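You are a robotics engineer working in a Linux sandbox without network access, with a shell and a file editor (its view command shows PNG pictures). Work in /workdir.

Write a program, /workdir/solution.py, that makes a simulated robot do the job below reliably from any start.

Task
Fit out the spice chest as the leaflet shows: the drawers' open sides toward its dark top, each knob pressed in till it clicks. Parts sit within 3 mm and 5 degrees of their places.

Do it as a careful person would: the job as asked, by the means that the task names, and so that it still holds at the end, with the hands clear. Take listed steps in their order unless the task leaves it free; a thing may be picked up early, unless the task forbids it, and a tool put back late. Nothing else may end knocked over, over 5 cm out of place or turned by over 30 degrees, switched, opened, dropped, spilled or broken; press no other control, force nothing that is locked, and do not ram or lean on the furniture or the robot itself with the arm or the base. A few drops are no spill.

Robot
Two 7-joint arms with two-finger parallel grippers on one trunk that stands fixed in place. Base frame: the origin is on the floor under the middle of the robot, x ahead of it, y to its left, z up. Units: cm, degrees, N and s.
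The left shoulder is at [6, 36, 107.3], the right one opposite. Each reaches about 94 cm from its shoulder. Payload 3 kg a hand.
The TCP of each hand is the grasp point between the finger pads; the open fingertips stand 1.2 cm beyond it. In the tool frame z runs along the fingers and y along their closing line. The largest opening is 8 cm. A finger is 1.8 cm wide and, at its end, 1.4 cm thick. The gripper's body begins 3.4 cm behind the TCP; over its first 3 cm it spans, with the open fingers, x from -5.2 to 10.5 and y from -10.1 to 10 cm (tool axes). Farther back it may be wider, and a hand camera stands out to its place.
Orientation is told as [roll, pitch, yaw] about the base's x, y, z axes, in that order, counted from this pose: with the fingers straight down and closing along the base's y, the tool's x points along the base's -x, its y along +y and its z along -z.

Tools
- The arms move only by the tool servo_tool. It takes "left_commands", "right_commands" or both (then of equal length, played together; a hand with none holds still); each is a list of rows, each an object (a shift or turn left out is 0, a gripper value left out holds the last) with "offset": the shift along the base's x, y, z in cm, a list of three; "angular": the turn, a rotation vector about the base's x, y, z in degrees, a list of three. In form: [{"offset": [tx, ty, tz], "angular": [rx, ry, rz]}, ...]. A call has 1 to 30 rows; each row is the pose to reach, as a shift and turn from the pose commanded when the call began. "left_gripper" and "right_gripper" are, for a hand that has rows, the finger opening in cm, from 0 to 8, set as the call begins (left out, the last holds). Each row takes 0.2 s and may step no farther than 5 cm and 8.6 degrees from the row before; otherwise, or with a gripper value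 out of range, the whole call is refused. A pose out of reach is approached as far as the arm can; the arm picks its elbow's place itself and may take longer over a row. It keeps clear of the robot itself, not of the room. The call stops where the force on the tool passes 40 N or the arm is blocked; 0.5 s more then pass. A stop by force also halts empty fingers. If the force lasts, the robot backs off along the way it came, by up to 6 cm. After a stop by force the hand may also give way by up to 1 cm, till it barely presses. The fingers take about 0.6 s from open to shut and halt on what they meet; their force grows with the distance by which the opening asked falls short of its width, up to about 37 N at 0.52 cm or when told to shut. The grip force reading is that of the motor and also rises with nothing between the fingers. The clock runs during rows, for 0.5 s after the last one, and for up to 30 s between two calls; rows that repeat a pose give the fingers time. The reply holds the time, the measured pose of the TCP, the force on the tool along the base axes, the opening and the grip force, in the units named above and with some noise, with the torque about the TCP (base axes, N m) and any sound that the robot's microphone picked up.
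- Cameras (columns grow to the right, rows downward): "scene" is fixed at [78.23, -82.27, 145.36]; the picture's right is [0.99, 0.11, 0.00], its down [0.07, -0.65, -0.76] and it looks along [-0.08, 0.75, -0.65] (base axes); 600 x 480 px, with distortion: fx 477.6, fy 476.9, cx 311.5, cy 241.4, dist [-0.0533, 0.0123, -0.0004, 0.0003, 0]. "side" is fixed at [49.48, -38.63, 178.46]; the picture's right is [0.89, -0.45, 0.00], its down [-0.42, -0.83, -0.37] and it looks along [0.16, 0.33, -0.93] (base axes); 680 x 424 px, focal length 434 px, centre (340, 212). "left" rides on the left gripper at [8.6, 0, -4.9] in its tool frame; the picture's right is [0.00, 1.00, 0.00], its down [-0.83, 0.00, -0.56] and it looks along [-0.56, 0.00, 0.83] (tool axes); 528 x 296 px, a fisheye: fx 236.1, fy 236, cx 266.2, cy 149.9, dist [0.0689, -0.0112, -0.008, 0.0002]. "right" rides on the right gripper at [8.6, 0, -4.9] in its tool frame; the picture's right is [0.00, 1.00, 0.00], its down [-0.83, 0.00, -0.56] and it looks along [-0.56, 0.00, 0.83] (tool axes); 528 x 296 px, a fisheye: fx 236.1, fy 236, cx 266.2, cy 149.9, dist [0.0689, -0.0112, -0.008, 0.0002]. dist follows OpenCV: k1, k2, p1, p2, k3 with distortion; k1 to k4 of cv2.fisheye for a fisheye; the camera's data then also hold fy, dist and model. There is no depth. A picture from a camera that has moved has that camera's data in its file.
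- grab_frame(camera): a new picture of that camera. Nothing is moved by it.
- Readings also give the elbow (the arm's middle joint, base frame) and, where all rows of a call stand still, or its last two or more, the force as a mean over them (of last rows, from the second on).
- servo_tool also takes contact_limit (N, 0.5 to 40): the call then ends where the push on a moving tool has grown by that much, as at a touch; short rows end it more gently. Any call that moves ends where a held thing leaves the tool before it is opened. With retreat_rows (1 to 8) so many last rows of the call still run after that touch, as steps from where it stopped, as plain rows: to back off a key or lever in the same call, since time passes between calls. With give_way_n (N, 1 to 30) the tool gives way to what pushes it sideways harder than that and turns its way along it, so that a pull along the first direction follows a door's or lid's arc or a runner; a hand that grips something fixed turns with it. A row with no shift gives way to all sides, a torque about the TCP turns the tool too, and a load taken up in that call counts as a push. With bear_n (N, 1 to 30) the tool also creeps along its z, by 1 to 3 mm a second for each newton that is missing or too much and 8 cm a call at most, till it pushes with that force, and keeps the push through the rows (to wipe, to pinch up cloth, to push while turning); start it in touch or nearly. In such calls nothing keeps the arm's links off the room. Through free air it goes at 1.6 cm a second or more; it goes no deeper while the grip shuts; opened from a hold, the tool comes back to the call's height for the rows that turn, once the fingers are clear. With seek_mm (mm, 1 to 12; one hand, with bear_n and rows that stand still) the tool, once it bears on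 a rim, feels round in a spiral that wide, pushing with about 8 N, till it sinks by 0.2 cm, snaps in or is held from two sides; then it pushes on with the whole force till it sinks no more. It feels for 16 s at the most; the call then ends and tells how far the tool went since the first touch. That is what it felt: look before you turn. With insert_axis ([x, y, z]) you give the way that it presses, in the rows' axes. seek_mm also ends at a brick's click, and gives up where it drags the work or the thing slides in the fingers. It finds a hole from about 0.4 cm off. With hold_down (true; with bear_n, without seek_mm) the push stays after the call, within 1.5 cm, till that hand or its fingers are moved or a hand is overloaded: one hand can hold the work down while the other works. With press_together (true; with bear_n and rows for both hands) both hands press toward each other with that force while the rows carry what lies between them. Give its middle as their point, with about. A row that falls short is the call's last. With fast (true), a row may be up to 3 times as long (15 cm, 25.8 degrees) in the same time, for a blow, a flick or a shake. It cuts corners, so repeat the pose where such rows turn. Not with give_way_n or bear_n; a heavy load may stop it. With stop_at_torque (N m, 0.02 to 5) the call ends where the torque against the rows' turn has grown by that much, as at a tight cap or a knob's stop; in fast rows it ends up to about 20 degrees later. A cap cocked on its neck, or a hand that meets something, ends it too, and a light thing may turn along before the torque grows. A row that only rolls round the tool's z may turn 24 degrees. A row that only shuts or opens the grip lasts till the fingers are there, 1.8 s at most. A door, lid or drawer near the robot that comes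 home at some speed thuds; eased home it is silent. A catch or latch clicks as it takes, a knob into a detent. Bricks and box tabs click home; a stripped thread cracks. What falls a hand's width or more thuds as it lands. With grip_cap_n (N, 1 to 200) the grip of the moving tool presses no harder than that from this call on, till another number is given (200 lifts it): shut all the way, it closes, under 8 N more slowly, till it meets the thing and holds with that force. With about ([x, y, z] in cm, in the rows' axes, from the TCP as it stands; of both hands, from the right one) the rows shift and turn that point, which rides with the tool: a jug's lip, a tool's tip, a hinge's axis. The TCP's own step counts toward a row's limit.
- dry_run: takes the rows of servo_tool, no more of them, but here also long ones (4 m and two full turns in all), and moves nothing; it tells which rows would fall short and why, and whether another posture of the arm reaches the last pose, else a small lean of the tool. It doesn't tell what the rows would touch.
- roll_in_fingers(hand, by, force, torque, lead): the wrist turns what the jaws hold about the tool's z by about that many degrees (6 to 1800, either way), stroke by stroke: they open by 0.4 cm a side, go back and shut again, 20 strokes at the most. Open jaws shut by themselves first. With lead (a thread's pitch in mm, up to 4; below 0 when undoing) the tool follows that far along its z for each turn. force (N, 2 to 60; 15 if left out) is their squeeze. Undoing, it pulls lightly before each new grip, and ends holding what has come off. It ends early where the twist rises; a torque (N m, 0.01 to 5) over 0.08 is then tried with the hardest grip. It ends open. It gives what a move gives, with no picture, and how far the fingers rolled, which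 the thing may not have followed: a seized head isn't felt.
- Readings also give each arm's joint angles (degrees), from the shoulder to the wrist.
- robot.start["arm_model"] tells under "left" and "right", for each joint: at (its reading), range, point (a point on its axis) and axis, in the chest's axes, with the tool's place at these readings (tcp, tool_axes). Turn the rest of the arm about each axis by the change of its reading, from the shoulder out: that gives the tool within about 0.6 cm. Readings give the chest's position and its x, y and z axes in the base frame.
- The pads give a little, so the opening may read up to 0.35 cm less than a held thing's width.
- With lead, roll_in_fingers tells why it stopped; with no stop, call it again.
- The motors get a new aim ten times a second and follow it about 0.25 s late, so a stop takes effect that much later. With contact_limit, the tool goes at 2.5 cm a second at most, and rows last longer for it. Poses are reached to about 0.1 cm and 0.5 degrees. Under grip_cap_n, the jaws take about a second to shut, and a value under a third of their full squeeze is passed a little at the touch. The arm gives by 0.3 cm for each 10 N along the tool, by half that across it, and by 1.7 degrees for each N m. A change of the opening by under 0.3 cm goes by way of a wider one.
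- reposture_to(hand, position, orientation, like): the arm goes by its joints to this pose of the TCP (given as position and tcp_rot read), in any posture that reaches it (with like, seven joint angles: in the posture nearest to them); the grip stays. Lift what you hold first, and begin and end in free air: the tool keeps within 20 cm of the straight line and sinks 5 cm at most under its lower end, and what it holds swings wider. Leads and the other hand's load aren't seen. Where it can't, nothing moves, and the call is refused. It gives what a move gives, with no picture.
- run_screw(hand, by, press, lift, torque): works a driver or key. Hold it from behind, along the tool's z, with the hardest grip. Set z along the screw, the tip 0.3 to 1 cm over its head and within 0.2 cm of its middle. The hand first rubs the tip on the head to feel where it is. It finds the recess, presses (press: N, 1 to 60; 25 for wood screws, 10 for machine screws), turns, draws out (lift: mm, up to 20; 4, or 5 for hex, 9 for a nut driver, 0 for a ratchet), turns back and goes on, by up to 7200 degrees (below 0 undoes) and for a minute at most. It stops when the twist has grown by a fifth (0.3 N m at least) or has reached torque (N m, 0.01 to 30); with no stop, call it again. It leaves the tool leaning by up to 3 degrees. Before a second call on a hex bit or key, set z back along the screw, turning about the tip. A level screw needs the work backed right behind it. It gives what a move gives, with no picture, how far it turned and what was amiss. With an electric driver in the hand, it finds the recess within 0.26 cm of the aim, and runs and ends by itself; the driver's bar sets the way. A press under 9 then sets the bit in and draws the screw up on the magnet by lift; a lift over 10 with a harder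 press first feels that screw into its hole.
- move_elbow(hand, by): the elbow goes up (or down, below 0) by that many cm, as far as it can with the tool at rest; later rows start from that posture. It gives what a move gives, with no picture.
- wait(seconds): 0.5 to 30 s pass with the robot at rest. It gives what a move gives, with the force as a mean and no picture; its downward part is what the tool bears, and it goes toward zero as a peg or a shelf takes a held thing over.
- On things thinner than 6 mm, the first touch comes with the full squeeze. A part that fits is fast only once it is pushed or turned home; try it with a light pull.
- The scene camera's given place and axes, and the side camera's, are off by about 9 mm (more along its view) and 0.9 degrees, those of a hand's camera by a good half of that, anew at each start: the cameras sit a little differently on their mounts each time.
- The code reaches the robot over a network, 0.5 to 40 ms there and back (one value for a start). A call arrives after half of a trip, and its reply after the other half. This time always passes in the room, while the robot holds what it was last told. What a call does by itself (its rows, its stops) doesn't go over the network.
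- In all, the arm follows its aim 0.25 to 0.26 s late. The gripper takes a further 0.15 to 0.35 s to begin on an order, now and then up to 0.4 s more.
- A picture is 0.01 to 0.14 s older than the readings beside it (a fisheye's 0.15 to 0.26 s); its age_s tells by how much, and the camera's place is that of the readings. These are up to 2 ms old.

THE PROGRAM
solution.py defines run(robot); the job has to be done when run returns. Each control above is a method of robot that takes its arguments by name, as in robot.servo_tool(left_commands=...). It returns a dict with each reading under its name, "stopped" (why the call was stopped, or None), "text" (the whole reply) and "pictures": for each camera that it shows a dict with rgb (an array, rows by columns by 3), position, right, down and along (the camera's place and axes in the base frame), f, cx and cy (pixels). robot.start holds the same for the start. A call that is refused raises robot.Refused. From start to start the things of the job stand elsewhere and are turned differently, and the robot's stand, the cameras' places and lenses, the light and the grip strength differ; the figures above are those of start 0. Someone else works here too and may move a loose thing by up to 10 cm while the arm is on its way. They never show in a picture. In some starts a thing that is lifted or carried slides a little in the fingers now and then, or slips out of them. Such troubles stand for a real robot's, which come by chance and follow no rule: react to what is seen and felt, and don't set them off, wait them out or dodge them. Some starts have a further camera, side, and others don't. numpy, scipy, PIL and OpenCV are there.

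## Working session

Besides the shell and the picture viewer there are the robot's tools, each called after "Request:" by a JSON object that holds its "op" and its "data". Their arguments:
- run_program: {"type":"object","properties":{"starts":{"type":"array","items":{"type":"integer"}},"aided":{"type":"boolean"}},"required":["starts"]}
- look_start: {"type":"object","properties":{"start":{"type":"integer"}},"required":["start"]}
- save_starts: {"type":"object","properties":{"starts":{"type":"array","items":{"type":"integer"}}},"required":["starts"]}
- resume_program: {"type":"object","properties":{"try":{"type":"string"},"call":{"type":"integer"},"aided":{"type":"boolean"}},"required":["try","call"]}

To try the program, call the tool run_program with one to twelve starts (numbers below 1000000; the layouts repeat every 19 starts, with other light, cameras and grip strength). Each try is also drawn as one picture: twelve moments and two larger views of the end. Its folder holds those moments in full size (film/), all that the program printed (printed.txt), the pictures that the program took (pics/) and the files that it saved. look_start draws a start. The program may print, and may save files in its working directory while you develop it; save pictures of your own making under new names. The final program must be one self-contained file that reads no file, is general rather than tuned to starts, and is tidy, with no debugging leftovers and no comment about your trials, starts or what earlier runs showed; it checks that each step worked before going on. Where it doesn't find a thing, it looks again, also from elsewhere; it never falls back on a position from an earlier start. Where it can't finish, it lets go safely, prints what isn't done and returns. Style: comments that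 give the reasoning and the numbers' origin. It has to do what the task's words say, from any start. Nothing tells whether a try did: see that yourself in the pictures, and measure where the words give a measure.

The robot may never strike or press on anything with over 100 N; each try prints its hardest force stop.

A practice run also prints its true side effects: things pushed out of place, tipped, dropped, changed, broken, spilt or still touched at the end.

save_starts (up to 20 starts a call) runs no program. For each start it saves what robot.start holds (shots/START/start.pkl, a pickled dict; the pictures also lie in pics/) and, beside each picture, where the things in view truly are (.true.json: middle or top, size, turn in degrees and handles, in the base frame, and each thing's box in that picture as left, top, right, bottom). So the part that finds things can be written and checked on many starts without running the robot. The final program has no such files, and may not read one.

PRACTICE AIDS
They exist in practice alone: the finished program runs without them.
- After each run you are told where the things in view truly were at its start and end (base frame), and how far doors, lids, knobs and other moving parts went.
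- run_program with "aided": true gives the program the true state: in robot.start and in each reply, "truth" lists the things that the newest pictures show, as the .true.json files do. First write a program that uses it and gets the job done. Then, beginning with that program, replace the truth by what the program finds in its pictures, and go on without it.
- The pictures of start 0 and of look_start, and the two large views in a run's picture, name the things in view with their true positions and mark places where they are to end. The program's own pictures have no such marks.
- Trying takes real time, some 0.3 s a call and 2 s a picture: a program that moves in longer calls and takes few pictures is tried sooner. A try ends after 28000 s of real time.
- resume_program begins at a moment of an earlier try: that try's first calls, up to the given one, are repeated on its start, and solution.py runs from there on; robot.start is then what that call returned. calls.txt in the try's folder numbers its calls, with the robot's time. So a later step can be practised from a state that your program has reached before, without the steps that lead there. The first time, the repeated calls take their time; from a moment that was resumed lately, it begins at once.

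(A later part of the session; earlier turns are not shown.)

```bash
cd /workdir; cat src/80_job.py
```

```text
# ---------------------------------------------------------------------------------------------
# The job
# ---------------------------------------------------------------------------------------------
TOUCH = 2.5  # N; five times the force reading's noise, and too little to push the case away
HOVER = 6.5  # above a thing that is to be touched: a part that sticks in its opening stands that high
# How a part may lie in the fingers (tool axes): the pads leave it free only to slide and pivot between them.
PLAY = np.array([0.3, 0.05, 0.3, 0.3, 3.0, 0.3])
ASKEW = np.array([0.3, 0.15, 0.3, 6.0, 3.0, 1.3])  # if it has jammed between them
# Ever wider searches for a held part: its play, a pivot to begin with, the spans of align(), and
# by how much the result has to be better for that.
SEARCHES = ([(PLAY, 0, (), 0.0), (PLAY, 0, (0.9, 0, 0.9, 0, 9, 0), 0.05), (ASKEW, 0, (0.9, 0, 0.9, 9, 9, 0), 0.1)]
            + [(PLAY, pivot, (1.8, 0, 1.8, 0, 9, 0), 0.18) for pivot in (0, -17, 17, -34, 34, -51, 51, -68, 68)])
GAUGED = 0.5  # share of a held part's edges that show; where it is rightly gauged, 0.6 and more do


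def spare_of(kind):
    """How far above its seat a part may be let go, where the fingers have no room to follow it."""
    return 0.15 if kind == 'knob' else 2.8


class Job(Station):
    """Every action is planned anew from what is known, so that the work goes on after any mishap."""

    def __init__(self, robot):
        super().__init__(robot)
        self.drawn = np.zeros(3)  # how far the rest has been drawn from its place
        self.failed = collections.Counter()  # how often each means of regrasping has failed with each part

    def loose(self, kind):
        return [thing for thing in self.all(kind) if not thing.host]

    def seats(self, part):
        return [self.case.pose @ place @ turn for place in self.vacant(part.kind) for turn in part.symmetries()]

    def holds(self, things):
        holders = [hand for hand in self.hands if hand.held in things]
        return [Holds(hand, thing, self.obstacles(thing)) for thing in things for hand in holders or self.hands
                if hand.held in (thing, None) and (hand.held or not holders) and not thing.lost]

    # -----------------------------------------------------------------------------------------
    # Taking and leaving
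    # -----------------------------------------------------------------------------------------
    def grasp(self, plan):
        hand, thing = plan.hand, plan.thing
        self.clear_for(hand, [thing.pose @ plan.pick])
        self.travel(hand, backed_off(thing.pose @ plan.pick, 7), opening_for(plan.width))
        hand.failures.append(thing.pose @ plan.pick)  # until it has worked
        self.expect(thing, [hand.look()])
        arrived = self.reach(plan, backed_off)
        # It may have been moved while the hand came down.
        views = [hand.look()]
        gone = self.confirm(thing, views) < 0.6 * DOUBTED[thing.kind] and support(thing, views, self.scene)[1] > 15
        astray = np.linalg.norm((thing.pose @ plan.pick - hand.tool)[:3, 3]) > 1.0
        self.pinch(plan, arrived and not astray and not gone, backed_off)

    def reach(self, plan, off):
        """Bring the open fingers round a thing, from the side that `off` leads to.  Tells whether
        nothing stopped them."""
        hand, pick = plan.hand, plan.thing.pose @ plan.pick
        hand.settle(off(pick, 2.6))
        hand.move(pick, pace=0.1, contact_limit=5)
        return np.linalg.norm((pick - hand.tool)[:3, 3]) < 0.4

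    def pinch(self, plan, ready, off):
        """Shut the fingers if they are ready, and withdraw unless they then have the thing."""
        hand, thing = plan.hand, plan.thing
        if ready:
            hand.set_opening(0)
            askew = thing.kind == 'knob' and abs(plan.grip[2, 1]) > 0.01  # it may turn as the fingers meet it
            if hand.opening > 1 if askew else abs(hand.opening - plan.width + 0.05) < 0.3:
                miss = to_local(hand.tool, (thing.pose @ plan.pick)[:3, 3]) * [1, 0, 1]  # the fingers centre it
                hand.held, hand.hold, hand.width = thing, shifted(inverse(plan.grip), miss), hand.opening
                hand.failures.pop()
                return
            hand.set_opening(opening_for(plan.width))
        hand.move(off(hand.aim, 5))
        raise Mishap(f'the fingers did not get the {thing.kind}', thing.middle)

    def take(self, plan):
        if not plan.hand.held:
            self.grasp(plan)
            self.lift(plan.hand)

    def lift(self, hand):
        hand.move(shifted(hand.aim, 2.5 * UP), pace=0.15)

    def release(self, hand, off=backed_off, distance=3):
        hand.held = None
        hand.set_opening(opening_for(hand.width))
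        hand.move(off(hand.aim, distance), pace=0.3)

    def watch(self, hand, lowest):
        """Bring the other hand's camera to where it sees the held part's broad side, since the hand's
        own camera sees it only edge on.  Tells whether it got to such a place."""
        part, watcher = hand.held, hand.other
        corners = to_local(hand.tool, part.middle + np.minimum(0.8 * (part.corners - part.middle), [9, 9, -0.4]))
        target = np.r_[part.middle[:2], part.corners[:, 2].min()]
        boxes = hand_boxes(hand.opening) + [[-0.3] * 3, [0.3] * 3]
        shown = np.array([1 - behind(boxes, eye, corners).mean() for eye in to_local(hand.tool, EYES + target)])
        merits = 2 * shown * np.abs(unit(EYES) @ hand.tool[:3, 1]) - 0.01 * np.linalg.norm(EYES, axis=1)
        busy = hand.solids([shifted(hand.tool, UP), lowest]).reshape(-1, 5, 3)
        cost, tool = viewpoint(watcher, target, merits, np.concatenate([busy, self.walls]))
        arrived = cost < 0 and bool(self.way(watcher, tool, 8.0)) and self.tries(self.travel, watcher, tool, 8.0)
        if gaps(watcher.solids(), busy)[0] < 1.0:  # the arm picks its elbow's place itself
            self.park(watcher, False)
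            return False
        return arrived

    def gauge(self, hand, watched, hosts=()):
        """Measure how the part lies in the fingers, in the same pictures as what it is to go into."""
        part, views = hand.held, [hand.look()]
        if watched:
            views.append(hand.other.look())
            views[1].slack = 5 * SHAKE  # the arms do not agree with each other as well as each with itself
        if hosts:
            self.expect(self.case, views)
        start, trials = [thing.pose for thing in (part, *hosts)], []
        for play, pivot, spans, doubt in SEARCHES:
            if len(trials) > 1 and max(merit for merit, _ in trials) > GAUGED:
                break
            for thing, frame in zip((part, *hosts), start):
                thing.pose = frame
            part.pose = hand.tool @ pose(turn=(0, pivot, 0)) @ hand.hold
            if spans:
                align(Freedom(part, hand.tool, play), views, self.scene, spans)
            freedoms = [sliding(host, 0.3, 1) if host is self.case else sliding(host, 0.1, 0.5) for host in hosts]
            fit([Freedom(part, hand.tool, play)] + freedoms, views, self.scene, (3, 2, 1.2, 1.0))
            trials.append((support(part, views, self.scene)[0] - doubt, [thing.pose for thing in (part, *hosts)]))
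        merit, frames = max(trials, key=lambda trial: trial[0])
        for thing, frame in zip((part, *hosts), frames):
            thing.pose = frame
            if thing.host:
                thing.place = inverse(thing.host.pose) @ frame
        self.carry_along()
        hand.hold = inverse(hand.tool) @ part.pose
        if 'drawer' in part.kind and merit > GAUGED:
            read_faces(part, views, self.scene)
            if part.signs[0] > part.signs[1]:
                part.turn_round()
                hand.hold = inverse(hand.tool) @ part.pose
                raise Mishap(f'the {part.kind} is the other way round')
        if np.linalg.norm(turn_between(start[0], part.pose)) > 14:  # the hand may have no room to make up for it
            raise Mishap(f'the {part.kind} has turned in the fingers')
        return merit

    def put_down(self, hand, goal):
        part, hand.held.place = hand.held, None
        self.clear_for(hand, [goal @ inverse(hand.hold)])
        self.travel(hand, shifted(goal, 2 * UP) @ inverse(hand.hold))
        self.gauge(hand, self.watch(hand, goal @ inverse(hand.hold)))
        hand.settle(shifted(goal, 0.5 * UP) @ inverse(hand.hold))
        hand.creep(1.5, TOUCH)
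        if part.middle[2] - to_world(goal, part.centre)[2] > 0.6:
            hand.failures.append(hand.tool)
            self.lift(hand)
            raise Mishap(f'something is under the {part.kind}', part.middle)
        self.release(hand, distance=7)
        part.pose = goal
        self.expect(part, [hand.look()])

    # -----------------------------------------------------------------------------------------
    # Fitting
    # -----------------------------------------------------------------------------------------
    def insert(self, hand, place):
        """Fit the held part, whose seat is `place` in the case's frame."""
        part, entry = hand.held, entry_of(hand.held.kind)
        host, part.place, hand.clicked = self.case, place, False
        if part.kind == 'knob':
            host = min(self.all('small drawer', 'wide drawer'),
                       key=lambda drawer: np.linalg.norm((drawer.place - place)[:3, 3]))
            place = inverse(host.place) @ place
            place[:2, 3] = 0

        def tool_at(height):
            return shifted(host.pose @ place @ inverse(hand.hold), height * UP)

        def height():
            return part.pose[2, 3] + (part.pose[2, :3] @ part.centre) - Thing(part.kind, host.pose @ place).middle[2]

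        hosts = list(dict.fromkeys([self.case, host]))
        self.clear_for(hand, [tool_at(0)])
        self.travel(hand, tool_at(entry + 2))
        watched = self.watch(hand, tool_at(0))
        for attempt in range(4):
            self.gauge(hand, watched, hosts)
            hand.settle(tool_at(entry + 0.3))
            if self.enter(hand, entry, height, attempt) and self.lower(hand, watched, hosts, tool_at, height):
                break
            hand.move(shifted(hand.aim, (entry + 2 - height()) * UP), pace=0.2)
        else:
            hand.failures.append(tool_at(spare_of(part.kind)))
            raise Mishap(f'the {part.kind} does not go in', self.case.middle)
        self.release(hand)
        part.host, part.place = self.case, inverse(self.case.pose) @ host.pose @ place
        self.carry_along()
        self.press(hand, part)

    def enter(self, hand, entry, height, attempt):
        """Start the part in its opening.  Where it meets a rim, feel for the opening."""
        kind = hand.held.kind
        bite = min(0.9, entry - 0.15)
        if not hand.creep(0.3 + bite, TOUCH) or hand.clicked or height() < entry - 0.6:
            return True
        if kind == 'knob' or kind == 'divider' and attempt:
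            hand.play([hand.aim], bear_n=4, seek_mm=4, insert_axis=[0, 0, -1])
        else:
            # Along the part's length is where the gauging is least sure.
            along, across = hand.held.pose[:3, :2].T
            phase = np.linspace(0, 2 * np.pi, 25)[1:]
            hand.play([shifted(hand.aim, 0.3 * np.sin(angle) * along + 0.08 * attempt * np.sin(4 * angle) * across)
                       for angle in phase], bear_n=3)
        return hand.clicked or height() < entry - 0.6

    def lower(self, hand, watched, hosts, tool_at, height):
        """Take a started part down as far as the fingers have room.  Tells whether it got there."""
        part = hand.held
        if part.kind == 'knob':
            hand.creep(max(0.1, height() + 0.3), 8)
            # The click counts for more than the gauged height: lifted now, it would take its drawer along.
            return hand.clicked or height() < 0.3
        # One end may have stayed on the rim, with the part pivoting in the fingers.
        self.gauge(hand, watched, hosts)
        if height() > DEPTH - 0.5 or np.linalg.norm(turn_between(hand.tool, tool_at(0))) > 2:
            return False
        heights = np.arange(0, spare_of(part.kind) + 0.1, 0.2)
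        room = gaps(arm_solids(hand.side, np.array([tool_at(h) for h in heights]), opening_for(hand.width)),
                    self.obstacles())
        lowest = heights[np.argmax(np.r_[room[:-1] > 0.1, True])]
        hand.move(shifted(hand.aim, min(0.0, lowest - height()) * UP), pace=0.08, contact_limit=7)
        return height() < lowest + 1.0

    def hover(self, points, obstacles):
        """Bring shut fingers over the first of the points, turned so that they could touch all of them.
        Returns the hand, or None."""
        tools = np.array([shifted(POKES, point + 0.6 * UP) for point in points])
        options = []
        for hand in self.hands:
            above = shifted(tools[0], HOVER * UP)
            costs = (strain(hand.side, above) + hand.reluctance(above)
                     + np.mean([poking(hand, row, obstacles) for row in tools], axis=0))
            options.append((costs.min(), hand, tools[:, costs.argmin()]))
        cost, hand, path = min(options, key=lambda option: option[0])
        if np.isinf(cost):
            return None
        self.clear_for(hand, path)
        self.travel(hand, shifted(path[0], HOVER * UP), 0.0)
        return hand

    def press(self, hand, part):
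        """Press a part home with the shut fingertips, which also feel whether it is all the way down."""
        top = part.corners[:, 2].max()
        tips = solids(hand_boxes(0.0)[FINGERS], hand.tool)
        under = hand.tool[2, 3] - (tips[:, 3, 2] - (np.abs(tips[:, :3, 2]) * tips[:, 4]).sum(axis=1)).min()
        target = hand.tool.copy()
        target[:3, 3] = np.r_[part.middle[:2] - FINGERTIP * hand.tool[:2, 2], top + under]
        hand.set_opening(0)
        hand.move(shifted(target, max(2.5, hand.aim[2, 3] - target[2, 3]) * UP))
        hand.move(shifted(target, 0.4 * UP), pace=0.08, contact_limit=6)
        for force in (8, 20):
            touched = hand.creep(hand.tool[2, 3] - target[2, 3] + 0.7, force)
            proud = hand.tool[2, 3] - target[2, 3]  # at home it is within 0.1 of nothing
            if not touched or proud < 0.18 and (hand.clicked or part.kind != 'knob'):
                break
        hand.move(shifted(hand.aim, 4 * UP))
        part.home = bool(touched) and -0.5 < proud < 0.28
        if not part.home:
            part.host, part.place, part.lost = None, None, True
            raise Mishap(f'the {part.kind} is not felt at home', part.middle)

    # -----------------------------------------------------------------------------------------
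    # Making room
    # -----------------------------------------------------------------------------------------
    def stands(self, holds, rank, reserved):
        """Poses in which a part could be left, with their costs: spot by spot, the best first."""
< truncated lines 275-376 >
...sweeps = np.repeat(ends[order], 9, axis=1)
        sweeps[:, :, 3] -= np.linspace(0, 1, 9)[:, None] * shifts[order, None]
        riders = [thing for thing in self.standing if base is self.rest and self.rests(thing)]
        blocking = {}
        for thing in self.standing:
            if thing is not base and thing not in riders and not thing.lost:
                shape, now = solids_of([thing]), gaps(ends[length == 0], solids_of([thing]))[0]
                # Beside the case there must also be room for the hand that is to take it.
                room = ({'knob': 4.2, 'small drawer': 2.6, 'wide drawer': 2.6}.get(thing.kind, 1)
                        if base is self.case else 0.5)
                blocking[thing] = ((gaps(sweeps, shape) < min(0.7, now - 0.05))
                                   | (gaps(ends[order], shape, 5.0) < min(room, now - 0.05)))
                costs[order] += blocking[thing] * (1.0 if thing.kind in STEPS and thing.kind not in BOARDS else 99)
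        for k in np.argsort(costs[order])[:40]:
            if length[order[k]] == 0:
                break
            blockers = [thing for thing in blocking if blocking[thing][k]]
            if any(self.set_aside(thing, sweeps[k]) for thing in blockers):
                return True
            if not blockers and self.slide(base, riders, shifts[order[k]]):
                return True
        return False

    def rests(self, thing):
        """Whether it is a board that stands in the rest."""
        return (thing.kind in BOARDS and abs(thing.corners[:, 2].min() - TABLE - REST_FLOOR) < 0.3
                and abs(thing.pose[2, 2]) > 0.99)

    def slide(self, base, riders, shift):
        """Draw the case by a wall, or the rest by a board in it, along the bench."""
        plans = []
        for handle in riders or [base]:
            others = self.obstacles(handle)
            for hand in self.hands:
                holds = Holds(hand, handle, others)
                holds.obstacles = self.obstacles(base, *riders, fitted=base is not self.case)
                # The less the pull turns it, the better the grip holds.
                lever = np.cross((handle.pose @ holds.grips)[:, :3, 3] - base.middle, unit(shift))[:, 2]
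                holds.costs = holds.costs + 0.15 * np.abs(lever) + 0.5 * (handle.kind == 'divider')
                plans.append(None if hand.held else holds.best([shifted(handle.pose, shift)]))
        plan = cheapest(plans)
        if not plan:
            return False
        hand = plan.hand
        self.clear_for(hand, [plan.goal @ plan.grip])
        self.grasp(plan)
        goal = shifted(hand.aim, shift)
        start, before = plan.thing.pose, {thing: thing.pose for thing in [base] + riders}
        try:
            hand.move(goal, pace=0.1, contact_limit=15)
        finally:
            shift = (plan.thing.pose - start)[:3, 3] * [1, 1, 0]
            self.drawn += shift * (base is self.rest)
            for thing, frame in before.items():
                thing.pose = shifted(frame, shift)
            self.carry_along()
            if hand.held:
                self.release(hand)
        self.review(base.middle)
        return True

    def case_needs(self):
        """For each side, the places still to be filled with boards or drawers that lie nearer to that arm."""
        needs = collections.defaultdict(list)
        for kind in list(STEPS)[:-1]:
            middles = [thing.middle for thing in self.loose(kind) if not thing.lost]
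            if middles:
                side = 'left' if np.mean(middles, axis=0)[1] > 0 else 'right'
                needs[side] += [to_world(self.case.pose, place[:3, 3] + (DEPTH + 4) * UP)
                                for place in self.vacant(kind)]
        return needs

    def uncover(self, part):
        """Move something that keeps the hands from gripping or touching a part.  Tells whether anything
        was done."""
        fixed = np.concatenate([solids_of(self.all('rest', 'rack')), self.walls])
        movable = [thing for thing in self.standing
                   if thing is not part and not thing.lost and thing.kind not in ('rest', 'rack')]
        trouble = [5 if thing.kind in BOARDS else 3 for thing in movable]
        ways = scoops(part) if part.kind == 'knob' and not part.upright else None
        options = []
        for hand in self.hands:
            holds, touches = Holds(hand, part, fixed, ways=ways), shifted(POKES, part.top + 0.6 * UP)
            costs = np.r_[holds.costs, (12 if ways else 5) + poking(hand, touches, fixed)]
            arms = arm_solids(hand.side, np.concatenate([part.pose @ holds.picks, touches]),
                              np.r_[opening_for(holds.widths), np.zeros(len(touches))])[np.isfinite(costs)]
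            blocks = np.array([gaps(arms, solids_of([thing]), 0.1) < 0 for thing in movable]).T
            options += zip(costs[np.isfinite(costs)] + blocks @ trouble, arms,
                           map(tuple, blocks), itertools.repeat(hand))
        tried = set()
        for _, arm, blocked, hand in sorted(options, key=lambda option: option[0]):
            if (blocked, hand) not in tried and len(tried) < 6 and any(blocked):
                tried.add((blocked, hand))
                for thing in itertools.compress(movable, blocked):
                    if (self.make_way(thing, {}, grown(arm, 1.5)) if thing is self.case
                            else self.set_aside(thing, arm, [0])):
                        return True
        return False

    def way_out(self, part):
        """Shifts that lead a part round the other things to a place where a hand can grip it from above."""
        steps = np.arange(-24, 25, 2.0)
        shifts, here = np.dstack(np.meshgrid(steps, steps, [0], indexing='ij')), (len(steps) // 2,) * 2
        others = np.concatenate([self.obstacles(part), solids(self.case.bounds, self.case.pose)])

        def everywhere(frame):
            return shifted(np.tile(frame, (len(steps) ** 2, 1, 1)), shifts.reshape(-1, 3))

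        bedded, ends = part.bedded()[0], []
        grips, widths, costs = grips_of(part.kind)
        tools = bedded @ grips
        costs = costs + np.where(gaps(solids(hand_boxes(widths), tools), BENCH_TOP) > 0.05,
                                 (posture('left', tools)[2] / 25) ** 2, np.inf)
        for k, side in itertools.product(np.argsort(costs)[:6], SHOULDER):
            ends.append(strain(side, everywhere(tools[k]))
                        + crowding(side, everywhere(tools[k]), np.full(len(steps) ** 2, widths[k]), grown(others, 0.7)))
        room, gap = (gaps(solids(part.bounds, everywhere(frame)), others)
                     for frame in (bedded, shifted(part.pose, 0.3 * UP)))
        ends, gap = (np.where(room > 0.5, np.min(ends, axis=0), np.inf).reshape(shifts.shape[:2]),
                     gap.reshape(shifts.shape[:2]))
        # It may brush past things, but not go through them.
        tolls = 0.3 + 3 * np.maximum(0, min(0.3, gap[here]) - gap) ** 2
        tolls[part.corners[:, 0].min() + shifts[..., 0] < min(self.front + 3, part.corners[:, 0].min())] = np.inf
        costs, ends[here] = ends, np.inf
        for _ in range(2 * len(steps)):
            costs = np.minimum(ends, ndimage.minimum_filter(costs + tolls, 3, mode='constant', cval=np.inf))
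        cells = [here]
        while costs[cells[-1]] < min(ends[cells[-1]], 20):
            near = [cell for cell in np.ndindex(costs.shape) if np.abs(np.subtract(cell, cells[-1])).max() == 1]
            cells.append(min(near, key=lambda cell: costs[cell] + tolls[cell]
                             + 1e-3 * np.hypot(*np.subtract(cell, cells[-1]))))
        return shifts[tuple(np.transpose(cells))]

    def drag(self, part):
        """Draw a part that offers no grip into the open, with the fingertips resting on it.  Tells
        whether there was a way to."""
        shifts = [] if self.rests(part) else self.way_out(part)
        for count in range(len(shifts), 1, -1):
            hand = self.hover(part.top + shifts[:count], self.obstacles(part))
            if hand:
                hand.move(shifted(hand.aim, -(HOVER - 1.2) * UP), pace=0.15, contact_limit=4)
                hand.creep(2.5, TOUCH)
                rows = hand.route([shifted(hand.aim, shift) for shift in shifts[1:count]], 0.3, hand.aim)
                hand.play(rows[:30], bear_n=3)
                before = part.middle
                part.pose, part.lost = shifted(part.pose, (hand.tool[:3, 3] - part.top) * [1, 1, 0]), True
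                hand.move(shifted(hand.aim, 5 * UP))
                self.review(part.middle)
                if np.linalg.norm(part.middle - before) < 0.7:
                    raise Mishap(f'the {part.kind} has not come along')
                return True
        return False

    # -----------------------------------------------------------------------------------------
    # The steps
    # -----------------------------------------------------------------------------------------
    def fit_one(self, parts):
        """Take one of the parts to a place of its kind, if a single grip does for that."""
        kind = parts[0].kind
        plan = cheapest(hold.best(self.seats(parts[0]), spare=spare_of(kind), most_lean=46 if kind == 'knob' else 32)
                        for hold in self.holds(parts))
        if plan:
            place = inverse(self.case.pose) @ plan.goal
            self.take(plan)
            self.insert(plan.hand, place)
        return bool(plan)

    def stand_up(self, part):
        return self.set_aside(part, ranks=[0])

    def fetch(self, knob):
        """Carry a knob that lies far off, or close to something, into the open just as it lies."""
        ways = scoops(knob)
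        return self.set_aside(knob, ranks=[3],
                              holds=[Holds(hand, knob, self.obstacles(knob), ways=ways) for hand in self.hands])

    def regrasp(self, part):
        """Make a part easier to fit, by the first means that there is.  One that has failed twice goes
        to the end of the list.  Tells whether there was any."""
        means = [self.stand_up, self.hand_over, self.set_aside]
        if not any(hand.held for hand in self.hands):
            if part.upright:  # it would fall over if it were dragged
                means += [self.uncover, self.drag]
            elif part.kind == 'knob':  # it may roll from under the fingertips
                means += [self.fetch, self.uncover, self.drag]
            else:
                means += [self.drag, self.uncover]
        for way in sorted(means, key=lambda way: self.failed[way, part] // 2):
            self.failed[way, part] += 1  # until it has worked
            done = way(part)
            self.failed[way, part] -= 1
            if done:
                return True
        return False

    def advance(self, kind):
        """Do the next thing that brings a part of this kind nearer to its place."""
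        held = [hand.held for hand in self.hands if hand.held]
        for part in self.all(kind):
            if part.host and not part.home and not held:
                hand = self.hover([np.r_[part.middle[:2], part.corners[:, 2].max()]], self.obstacles(fitted=False))
                if not hand:
                    raise Mishap(f'no finger gets to the {kind}', part.middle)
                self.press(hand, part)
                return
        over_case = solids(self.case.bounds + [[1, 1, 0], [-1, -1, 9]], self.case.pose)
        strays = [thing for thing in self.standing
                  if thing.kind in STEPS and not thing.lost and gaps(solids_of([thing])[None], over_case)[0] < 0]
        parts = held or strays or [thing for thing in self.loose(kind) if not thing.lost]
        if self.case.lost or not parts:
            raise Mishap(f'the {"case" if self.case.lost else kind} is not to be seen', self.case.middle)
        # One that has fallen is the hardest to fit, so it gets the first choice of places.
        fallen = [part for part in parts if not part.upright]
        if not (held or strays or fallen):
            tops = [part.middle + (part.half[2] + 1) * UP for part in parts if self.rests(part)]
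            if (self.make_way(self.case, self.case_needs())
                    or tops and self.make_way(self.rest, {'left' if tops[0][1] > 0 else 'right': tops})):
                return
        for group in (fallen, parts):
            due = [part for part in group if part.kind == kind]
            if due and self.fit_one(due) or any(map(self.regrasp, group)):
                return
        raise Mishap(f'no grip gets the {parts[0].kind} to its place', parts[0].middle)

    def inspect(self):
        """Look the finished chest over.  A knob that is not seen in its place is felt for again."""
        views = self.look_round(self.case.middle, (140, 220))
        self.expect(self.case, views)
        for knob in self.all('knob'):
            knob.home = rating(knob, views, self.scene) > DOUBTED['knob']

    def work(self):
        """Go on until all is fitted, or until too many actions or mishaps have not got one more part in."""
        place, inspected, most, actions, mishaps = None, False, 0, 0, 0
        while actions < 25 and mishaps < 8:
            undone = [kind for kind in STEPS for part in self.all(kind) if not part.home]
            if len(self.things) - len(undone) > most:
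                most, actions, mishaps = len(self.things) - len(undone), 0, 0
            actions += 1
            try:
                if self.front is None:
                    self.survey()
                elif place is not None:
                    self.review(place)
                elif undone:
                    self.advance(undone[0])
                elif not inspected:
                    self.inspect()
                    inspected = True
                else:
                    return
                place = None
            except Mishap as mishap:
                print(f'Trouble: {mishap}.')
                place, mishaps = mishap.place, mishaps + 1

    def finish(self):
        """Leave nothing in the hands and the hands clear, and tell how things stand."""
        for hand in self.hands:
            if hand.held:
                self.tries(self.set_aside, hand.held)
            if hand.held:  # let it down where it is, until it rests on something
                self.tries(lambda: hand.move(shifted(hand.aim, (TABLE - hand.held.corners[:, 2].min()) * UP),
                                             pace=0.1, contact_limit=4))
                self.tries(self.release, hand)
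        for hand in self.hands:
            if not self.tries(self.park, hand):
                self.tries(hand.move, raised(hand.side, hand.aim, 100))
        undone = [part.kind for part in self.all(*STEPS) if not part.home]
        print('Not fitted: ' + ', '.join(undone) + '.' if undone else 'The chest is fitted out.')


def run(robot):
    job = Job(robot)
    try:
        job.work()
    finally:
        job.finish()
```

View /workdir/runs/036_start136/film.png

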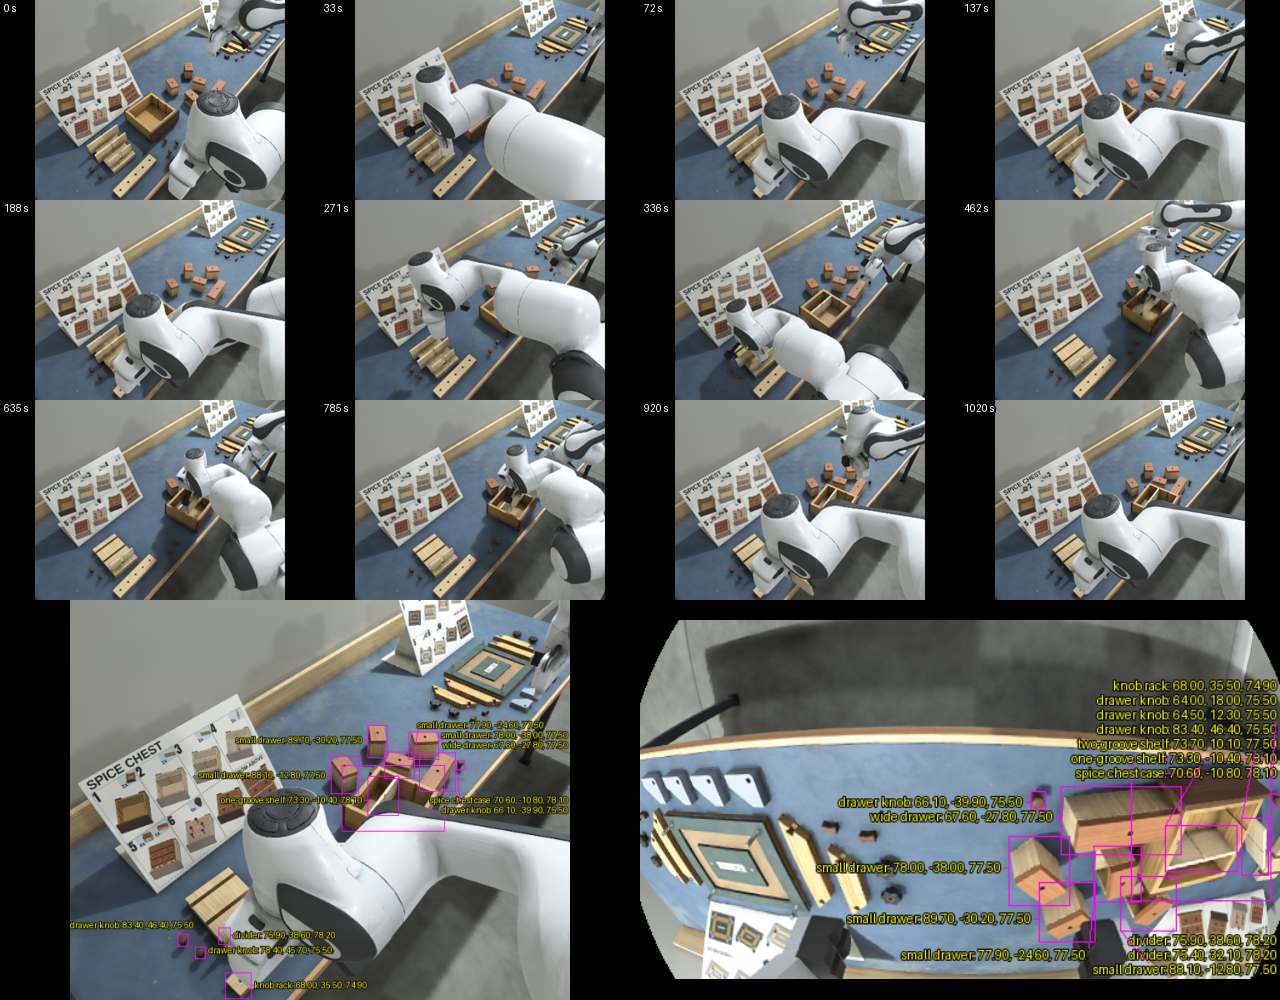

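```bash
cd /workdir; sed -n 272,380p src/80_job.py; head -120 runs/036_start136/calls.txt | cut -c1-100 | paste - - - | cut -c1-200
```

```text
    # -----------------------------------------------------------------------------------------
    def stands(self, holds, rank, reserved):
        """Poses in which a part could be left, with their costs: spot by spot, the best first."""
        part = holds[0].thing
        spots = np.array([[x, y, TABLE] for x in range(58, 82, 2) for y in range(-48, 49, 2)], float)
        if part.kind == 'knob' and rank == 0 and tilt_of(part.pose) > 45:
            # The hand that rights a knob ends with its camera below it, so this takes a raised place.
            spots = to_world(self.rest.pose, [[x, y, self.rest.shape.high[2]] for x in (-4, 0, 4) for y in (-3, 3)])
        tops = to_world(self.case.pose, [place[:3, 3] + DEPTH * UP for place in self.vacant(part.kind)])
        lean = 6 * (rank > 0)  # the hand that is to turn it will lean, and needs more room and reach
        beyond = {hand: np.maximum(0, upright_stretch(hand.side, spots + 2 * part.half[2] * UP) - STRETCH + 2 + lean)
                  / (1 + lean) for hand in self.hands}
        way = np.linalg.norm(spots[:, :2] - part.middle[:2], axis=1)
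        costs = (0.03 * way + np.min([beyond[hold.hand] for hold in holds], axis=0)
                 + np.min([beyond[hand] + 0.3 * max(0, upright_stretch(hand.side, tops).min() - STRETCH)
                           for hand in beyond], axis=0))
        if rank:  # while that hand turns, its elbow drifts aside: it needs twice the hand's room from the wall
            wall = self.walls[1, 3, 1] - self.walls[1, 4, 1]
            costs += 0.4 * np.maximum(0, spots[:, 1] + 24 - wall)
        if rank == 3:  # only worth it if it opens new ways: elsewhere, and best where both hands reach
            costs += 9 * (way < 8) + 2 * np.max(list(beyond.values()), axis=0)
        turns = np.array([level_pose(0, 0, -TABLE, yaw) @ stance
                          for stance in part.stances(rank) for yaw in range(0, 360, 45)])
        frames = shifted(np.tile(turns, (len(spots), 1, 1, 1)), spots[:, None])
        shapes = solids(part.bounds, shifted(frames, 2.6 * (spots[:, None, 2:] > TABLE + 1) * UP).reshape(-1, 4, 4))
        others = np.concatenate([holds[0].obstacles, grown(self.walls, 2 + lean), reserved])
        room = gaps(shapes, others, 6.0 + lean / 2).reshape(len(spots), -1)
        front = (shapes[:, 0, 3, 0] - (np.abs(shapes[:, 0, :3, 0]) * shapes[:, 0, 4]).sum(axis=1)).reshape(room.shape)
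        costs = np.where((room > 2.5) & (front > self.front + 4), costs[:, None] + 0.5 * (room.max() - room), np.inf)
        symmetries = part.symmetries() if rank or part.kind != 'knob' else [np.eye(4)]
        for _ in range(12):
            best = costs.min(axis=1).argmin()
            free = np.isfinite(costs[best])
            if free.any():
                yield ((frames[best, free, None] @ symmetries).reshape(-1, 4, 4),
                       np.repeat(costs[best, free], len(symmetries)))
            costs[np.linalg.norm(spots - spots[best], axis=1) < 4.5] = np.inf

    def staging(self, holds, ranks, reserved):
        """A plan that leaves a part on a free spot, as near to upright as one grip gets it, and so that
        the next grip can get it nearer still."""
        holds = [hold for hold in holds if len(hold.grips)]
        for rank in ranks if holds else ():
            part, obstacles = holds[0].thing, holds[0].obstacles
            for goals, costs in self.stands(holds, rank, reserved):
                while plan := cheapest(hold.best(goals, costs, spare=0.2) for hold in holds):
                    if (not plan.hand.reluctance(plan.goal @ plan.grip)
                            and self.leads_on(Thing(part.kind, plan.goal), rank, obstacles, reserved)):
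                        return plan
                    alike = ((goals[:, None, :3, :3] * (plan.goal @ part.symmetries())[:, :3, :3]).sum(axis=(2, 3))
                             .max(axis=1) > 2.9)
                    costs = np.where(alike, np.inf, costs)
        return None

    def leads_on(self, part, rank, obstacles, reserved):
        """Whether a part left in a stance of this rank could be got into a better one.  A board or
        drawer that is left as it is turned may yet be handed over."""
        if rank == 0 or rank == 3 and part.kind != 'knob':
            return True
        ends = part.better_stances() if rank < 3 else None
        return bool(self.staging([Holds(hand, part, obstacles, ends) for hand in self.hands], range(rank), reserved))

    def set_aside(self, part, reserved=NOTHING, ranks=range(4), holds=None):
        """Put a part on a free spot from which it can be fitted.  Tells whether there was a way to."""
        plan = self.staging(holds or self.holds([part]), ranks, reserved)
        if plan:
            self.take(plan)
            self.put_down(plan.hand, plan.goal)
        return bool(plan)

    def hand_over(self, part):
        """Turn a board or drawer by passing it to the other hand.  Tells whether there was a way to."""
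        place = np.array([self.front + 9, 0, TABLE + 12])
        options = [passing(holds, self.seats(part), place) for holds in self.holds([part]) if part.kind != 'knob']
        give, take = min(filter(None, options), key=lambda plans: plans[0].cost, default=(None, None))
        if give:
            self.take(give)
            part.place, meet = None, give.goal @ inverse(give.hand.hold)
            self.clear_for(give.hand, [meet])
            self.travel(give.hand, meet)
            take.hand.failures.append(give.goal @ take.pick)  # until it has worked
            self.travel(take.hand, drawn_back(part.pose @ take.pick, 8), opening_for(take.width), False)
            self.gauge(give.hand, True)
            self.pinch(take, self.reach(take, drawn_back), drawn_back)
            self.release(give.hand, drawn_back, 8)
        return bool(give)

    def make_way(self, base, needs, reserved=NOTHING):
        """Slide the case or the rest, so that upright fingers reach the points in `needs` (for each
        side) and it is clear of `reserved`; or first move a part that is in its way.  Tells whether
        anything was done."""
        shifts = np.array([[x, y, 0] for x in np.arange(-16, 9.0) for y in np.arange(-30, 31.0)])
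        length = np.linalg.norm(shifts, axis=1)
        limit = np.where(length > 0, STRETCH - 1.0, STRETCH - 0.4)  # once it is slid, leave room for error
        costs = (0.06 * length + 0.3 * (length > 0)
                 + 9 * (base.corners[:, 0].min() + shifts[:, 0] < self.front + 2) * (shifts[:, 0] < 0))
        for side, points in needs.items():
            costs += 2 * np.maximum(0, upright_stretch(side, np.array(points)[:, None] + shifts).max(axis=0) - limit)
        if base is self.rest:  # it is no part of the chest, so it has to end within 5 cm of where it stood
            astray = np.linalg.norm(self.drawn + shifts, axis=1)
            costs += (astray > 4.3) * (0.5 + 0.1 * astray)
        ends = solids(base.bounds, shifted(np.tile(base.pose, (len(shifts), 1, 1)), shifts))
        costs += 9 * (gaps(ends, reserved) < 0.5)
        order = np.flatnonzero(costs <= costs[length == 0])
        sweeps = np.repeat(ends[order], 9, axis=1)
        sweeps[:, :, 3] -= np.linspace(0, 1, 9)[:, None] * shifts[order, None]
        riders = [thing for thing in self.standing if base is self.rest and self.rests(thing)]
        blocking = {}
        for thing in self.standing:
1 2.6 s servo_tool	2 3.8 s servo_tool	3 4.7 s servo_tool
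4 5.7 s wait	5 5.7 s grab_frame	6 7.0 s servo_tool
7 8.1 s servo_tool	8 9.3 s servo_tool	9 10.4 s servo_tool
10 11.4 s wait	11 11.4 s grab_frame	12 12.8 s servo_tool
13 14.4 s servo_tool	14 16.0 s servo_tool	15 17.0 s wait
16 17.0 s grab_frame	17 18.4 s servo_tool	18 19.2 s move_elbow
19 20.2 s servo_tool	20 21.0 s move_elbow	21 21.9 s servo_tool
22 22.7 s move_elbow	23 23.6 s servo_tool	24 24.4 s move_elbow
25 25.4 s servo_tool	26 26.2 s move_elbow	27 27.2 s servo_tool
28 28.0 s move_elbow	29 28.7 s servo_tool	30 29.5 s move_elbow
31 30.6 s wait	32 30.6 s grab_frame	33 31.5 s servo_tool
34 32.3 s move_elbow	35 33.3 s servo_tool	36 34.1 s move_elbow
37 35.1 s servo_tool	38 36.4 s move_elbow	39 37.5 s servo_tool
40 38.3 s move_elbow	41 39.4 s servo_tool	42 40.2 s move_elbow
43 41.1 s servo_tool	44 42.0 s move_elbow	45 43.0 s wait
46 43.0 s grab_frame	47 45.1 s servo_tool	48 45.9 s move_elbow
49 46.9 s wait	50 46.9 s grab_frame	51 49.2 s servo_tool
52 51.3 s servo_tool	53 52.3 s wait	54 52.3 s grab_frame
55 55.5 s servo_tool	56 56.2 s servo_tool	57 57.2 s wait
58 57.2 s grab_frame	59 58.9 s servo_tool	60 60.0 s servo_tool
61 60.8 s move_elbow	62 61.6 s servo_tool	63 63.9 s servo_tool
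64 64.9 s wait	65 64.9 s grab_frame	66 67.8 s servo_tool
67 68.8 s wait	68 68.8 s grab_frame	69 72.4 s servo_tool
70 73.4 s wait	71 73.4 s grab_frame	72 77.7 s servo_tool
73 78.7 s wait	74 78.7 s grab_frame	75 82.0 s servo_tool
76 83.1 s move_elbow	77 84.1 s wait	78 84.1 s grab_frame
79 86.8 s servo_tool	80 88.0 s move_elbow	81 89.0 s wait
82 89.0 s grab_frame	83 93.3 s servo_tool	84 94.0 s servo_tool
85 95.0 s wait	86 95.0 s grab_frame	87 98.4 s servo_tool
88 99.2 s move_elbow	89 100.2 s wait	90 100.2 s grab_frame
91 103.1 s servo_tool	92 136.6 s servo_tool	93 138.6 s servo_tool
94 139.6 s wait	95 139.6 s grab_frame	96 141.0 s servo_tool
97 142.0 s wait	98 143.9 s servo_tool	99 144.9 s wait
100 144.9 s grab_frame	101 146.7 s servo_tool	102 148.2 s servo_tool
103 151.8 s servo_tool	104 152.8 s move_elbow	105 155.1 s servo_tool
106 156.1 s move_elbow	107 160.3 s servo_tool	108 161.3 s wait
109 161.3 s grab_frame	110 162.3 s wait	111 162.3 s grab_frame
112 163.2 s servo_tool	113 164.2 s wait	114 166.2 s servo_tool
115 167.1 s servo_tool	116 169.0 s servo_tool	117 170.0 s wait
118 170.0 s grab_frame	119 174.8 s servo_tool	120 178.3 s servo_tool
```

```bash
cd /workdir; cat mk.sh; cat dev/dbg.py; cat dev/kn.sh dev/lg.sh dev/ev.sh; ./mk.sh; md5sum solution.py
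```

```text
#!/bin/bash
# mk.sh experiment.py : build a development solution
cd /workdir; cat src/*.py dev/dbg.py "$@" > solution.py; python3 -m pyflakes solution.py 2>/dev/null | head; python3 -c "import ast;ast.parse(open('solution.py').read())"
# ---- development helpers
import pickle, time, traceback, os, resource
np.set_printoptions(precision=2,suppress=True,linewidth=200,legacy='1.25')
LOG=open('log.txt','w')
def log(*a): print(*a,file=LOG,flush=True)
KIND={'spice chest case':'case','one-groove shelf':'lower shelf','two-groove shelf':'upper shelf','divider':'divider','small drawer':'small drawer','wide drawer':'wide drawer','drawer knob':'knob','knob rack':'rack','shelf rest':'rest'}
class Spy:
    def __init__(s,r): s.r=r; s.start=r.start; s.Refused=r.Refused; s.last=r.start; s.n=0; s.np=0; s.f=open('log.pkl','wb'); s.truth=[]
    def __getattr__(s,name):
        def f(**k):
            out=getattr(s.r,name)(**k); s.n+=1
            if name=='grab_frame':
                p={a:b for a,b in out['pictures'][k['camera']].items() if a!='rgb'}; s.truth=out.get('truth',[])
                s.dump('pic',dict(n=s.n,i=s.np,side=k['camera'],read={a:b for a,b in s.last.items() if a not in('pictures','truth')},pic=p,truth=s.truth,state=state()))
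                log(f'#{s.n} pic {s.np}',k['camera']); s.np+=1
            elif name=='dry_run': log(f'#{s.n} dry',out['text'][:300])
            else:
                s.last=out
                hs=[h for h in('left','right') if h+'_commands' in k or k.get('hand')==h]; k={a:b for a,b in k.items() if a!='hand'}
                ex=[l[:150] for l in out['text'].split('\n') if not l.startswith(('hardest','stops so','left_','right_','chest','time','left joints','right joints'))]
                for h in hs:
                    log(f"#{s.n} {out['time']:.1f} {h[0]} n{len(k.get(h+'_commands',[]))}",{a[-7:]:(round(b,1) if isinstance(b,float) else b) for a,b in k.items() if 'commands' not in a} or '',np.array(out[h+'_position']),np.array(out[h+'_tcp_rot']),'F',np.array(out[h+'_force']),'o',out[h+'_opening'],*(['ELBOW',out['left_elbow']] if out['left_elbow'][1]>39.5 else []),ex or '')
            return out
        return f
    def dump(s,*a): pickle.dump(a,s.f); s.f.flush()
JOB=SPY=None
def state():
    if JOB is None: return None
    return dict(things=[(t.kind,t.pose.copy(),t.lost,t.signs.copy(),t.place if t.host else None) for t in JOB.things],drawn=JOB.drawn.copy(),front=JOB.front,walls=JOB.walls,
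      hands={h.side:dict(mount=h.camera.mount.copy(),bench=h.camera.bench,held=JOB.things.index(h.held) if h.held else None,hold=h.hold,width=h.width) for h in JOB.hands})
def six(T): return np.r_[T[:3,3],turn_between(np.eye(4),T)]
def brief(a):
    if isinstance(a,Thing): return f'{a.kind}@{a.middle.round(1)}'
    if isinstance(a,Hand): return a.side
    if isinstance(a,Plan): return f'{a.hand.side} {brief(a.thing)} cost {a.cost:.1f} w {a.width:.1f} at {(a.thing.pose@a.pick)[:3,3]} {tool_angles(a.hand.side,a.thing.pose@a.pick).round()}'
    if isinstance(a,np.ndarray): return str(a[:3,3]) if a.shape==(4,4) else str(a) if a.size<7 else ''
    if isinstance(a,(float,np.floating)): return f'{a:.2f}'
    if isinstance(a,(bool,np.bool_,int,str)): return str(a)
    return ''
def trace(cls,name,before=False):
    f=getattr(cls,name)
    def g(s,*a,**k):
        if before: log('>>',name,*map(brief,a))
        p=a[0].pose if a and isinstance(a[0],Thing) else None
        h=a[0].hold if name=='gauge' else None; c=s.case.pose
        try: r=f(s,*a,**k)
        except Mishap as m:
            if not hasattr(m,'told'): m.told=1; log('!! MISHAP',name,m,m.place)
            raise
        x=''
        if p is not None: x=f'moved {(a[0].pose-p)[:2,3]} {wrapped(yaw_of(a[0].pose)-yaw_of(p)):.1f}'
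        if h is not None:
            t=a[0].held; d=np.r_[to_world(a[0].hold,t.centre)-to_world(h,t.centre),turn_between(h,a[0].hold)]
            x=f'hold {d} case {(s.case.pose-c)[:2,3]} {wrapped(yaw_of(s.case.pose)-yaw_of(c)):.1f} in case {six(inverse(s.case.pose)@t.pose)[:3]}'
        if not before or r is not None: log('<<',name,*([] if before else map(brief,a)),'=',brief(r),x)
        return r
    setattr(cls,name,g)
for n in ('hand_over','grasp','insert','put_down','review','slide','fetch','uncover','drag','advance','inspect'): trace(Job,n,True)
for n in ('confirm','gauge','press','watch','enter','lower'): trace(Job,n)
def stock(tag):
    log('STOCK',tag,*[f"{''.join(w[0] for w in t.kind.split())}{'?' if t.lost else ''}({t.middle[0]:.1f},{t.middle[1]:.1f},{yaw_of(t.pose):.0f}{'' if tilt_of(t.pose)<1 else ',t%d'%tilt_of(t.pose)}){t.signs.round() if t.signs.any() else ''}" for t in JOB.standing])
_tf=Job.tell_faces
def tf(s,v): _tf(s,v); stock('')
Job.tell_faces=tf
def run(robot):
    global JOB,SPY
    SPY=Spy(robot); JOB=Job(SPY)
    try: prepare(JOB); JOB.work()
    except Exception: log(traceback.format_exc()); print('CRASH',traceback.format_exc()[-300:])
    try: JOB.finish()
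    except Exception: log(traceback.format_exc()); print('CRASH',traceback.format_exc()[-300:])
    log('END',[t.kind for t in JOB.all(*STEPS) if not t.host],'cpu',round(time.process_time()),'MB',resource.getrusage(0).ru_maxrss//1024)
START=int(os.getcwd().split('start')[-1])
def prepare(j): pass
def restore(j,run,pic):
    f=open(f'/workdir/runs/{run}/log.pkl','rb')
    while True:
        k,p=pickle.load(f)
        if k=='pic' and p['i']==pic: break
    st=p['state']; j.front,j.walls,j.drawn=st['front'],walls_at(st['walls'][1,3,1]-st['walls'][1,4,1]),st['drawn']
    for t,(k,T,lost,signs,place) in zip(j.things,st['things']):
        t.pose,t.lost,t.signs,t.place=T,lost,signs,place; t.host=j.case if place is not None else None; t.home=place is not None
    for h in j.hands:
        d=st['hands'][h.side]; h.camera.mount[:]=d['mount']; h.camera.bench=d['bench']; h.hold,h.width=d['hold'],d['width']; h.held=None if d['held'] is None else j.things[d['held']]
#!/bin/bash
grep -E "^>>|MISHAP|INJECT|STOCK|^<< (press)" /workdir/runs/$1/log.txt | sed 's/  */ /g; s/\[ /[/g; s/ \]/]/g; s/ r([^)]*)//g' | grep -v -E "advance|hand_over|review" | cut -c1-${W:-130}
#!/bin/bash
# lg.sh run pattern before after
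grep -v " pic " /workdir/runs/$1/log.txt | sed "s/'hardest press[^']*',* *//; s/'stops so far[^']*',* *//; s/the force on the tool changed.*/touch/; s/ \[\]$//; s/  */ /g; s/\[ /[/g; s/ \]/]/g" | grep -B$3 -A$4 -m${5:-1} -E -- "$2" | cut -c1-${W:-190}
#!/bin/bash
# ev.sh run pattern before after : events only
grep -E "^>>|MISHAP|INJECT|^<< (confirm|press|enter|lower)" /workdir/runs/$1/log.txt | sed 's/  */ /g; s/\[ /[/g; s/ \]/]/g' | grep -v "^<< ${SKIP:-confirm}" | grep -B$3 -A$4 -m${5:-1} -E -- "$2" | cut -c1-${W:-150}
fb3889579bda76f8a69bdac88080a73e  solution.py
```

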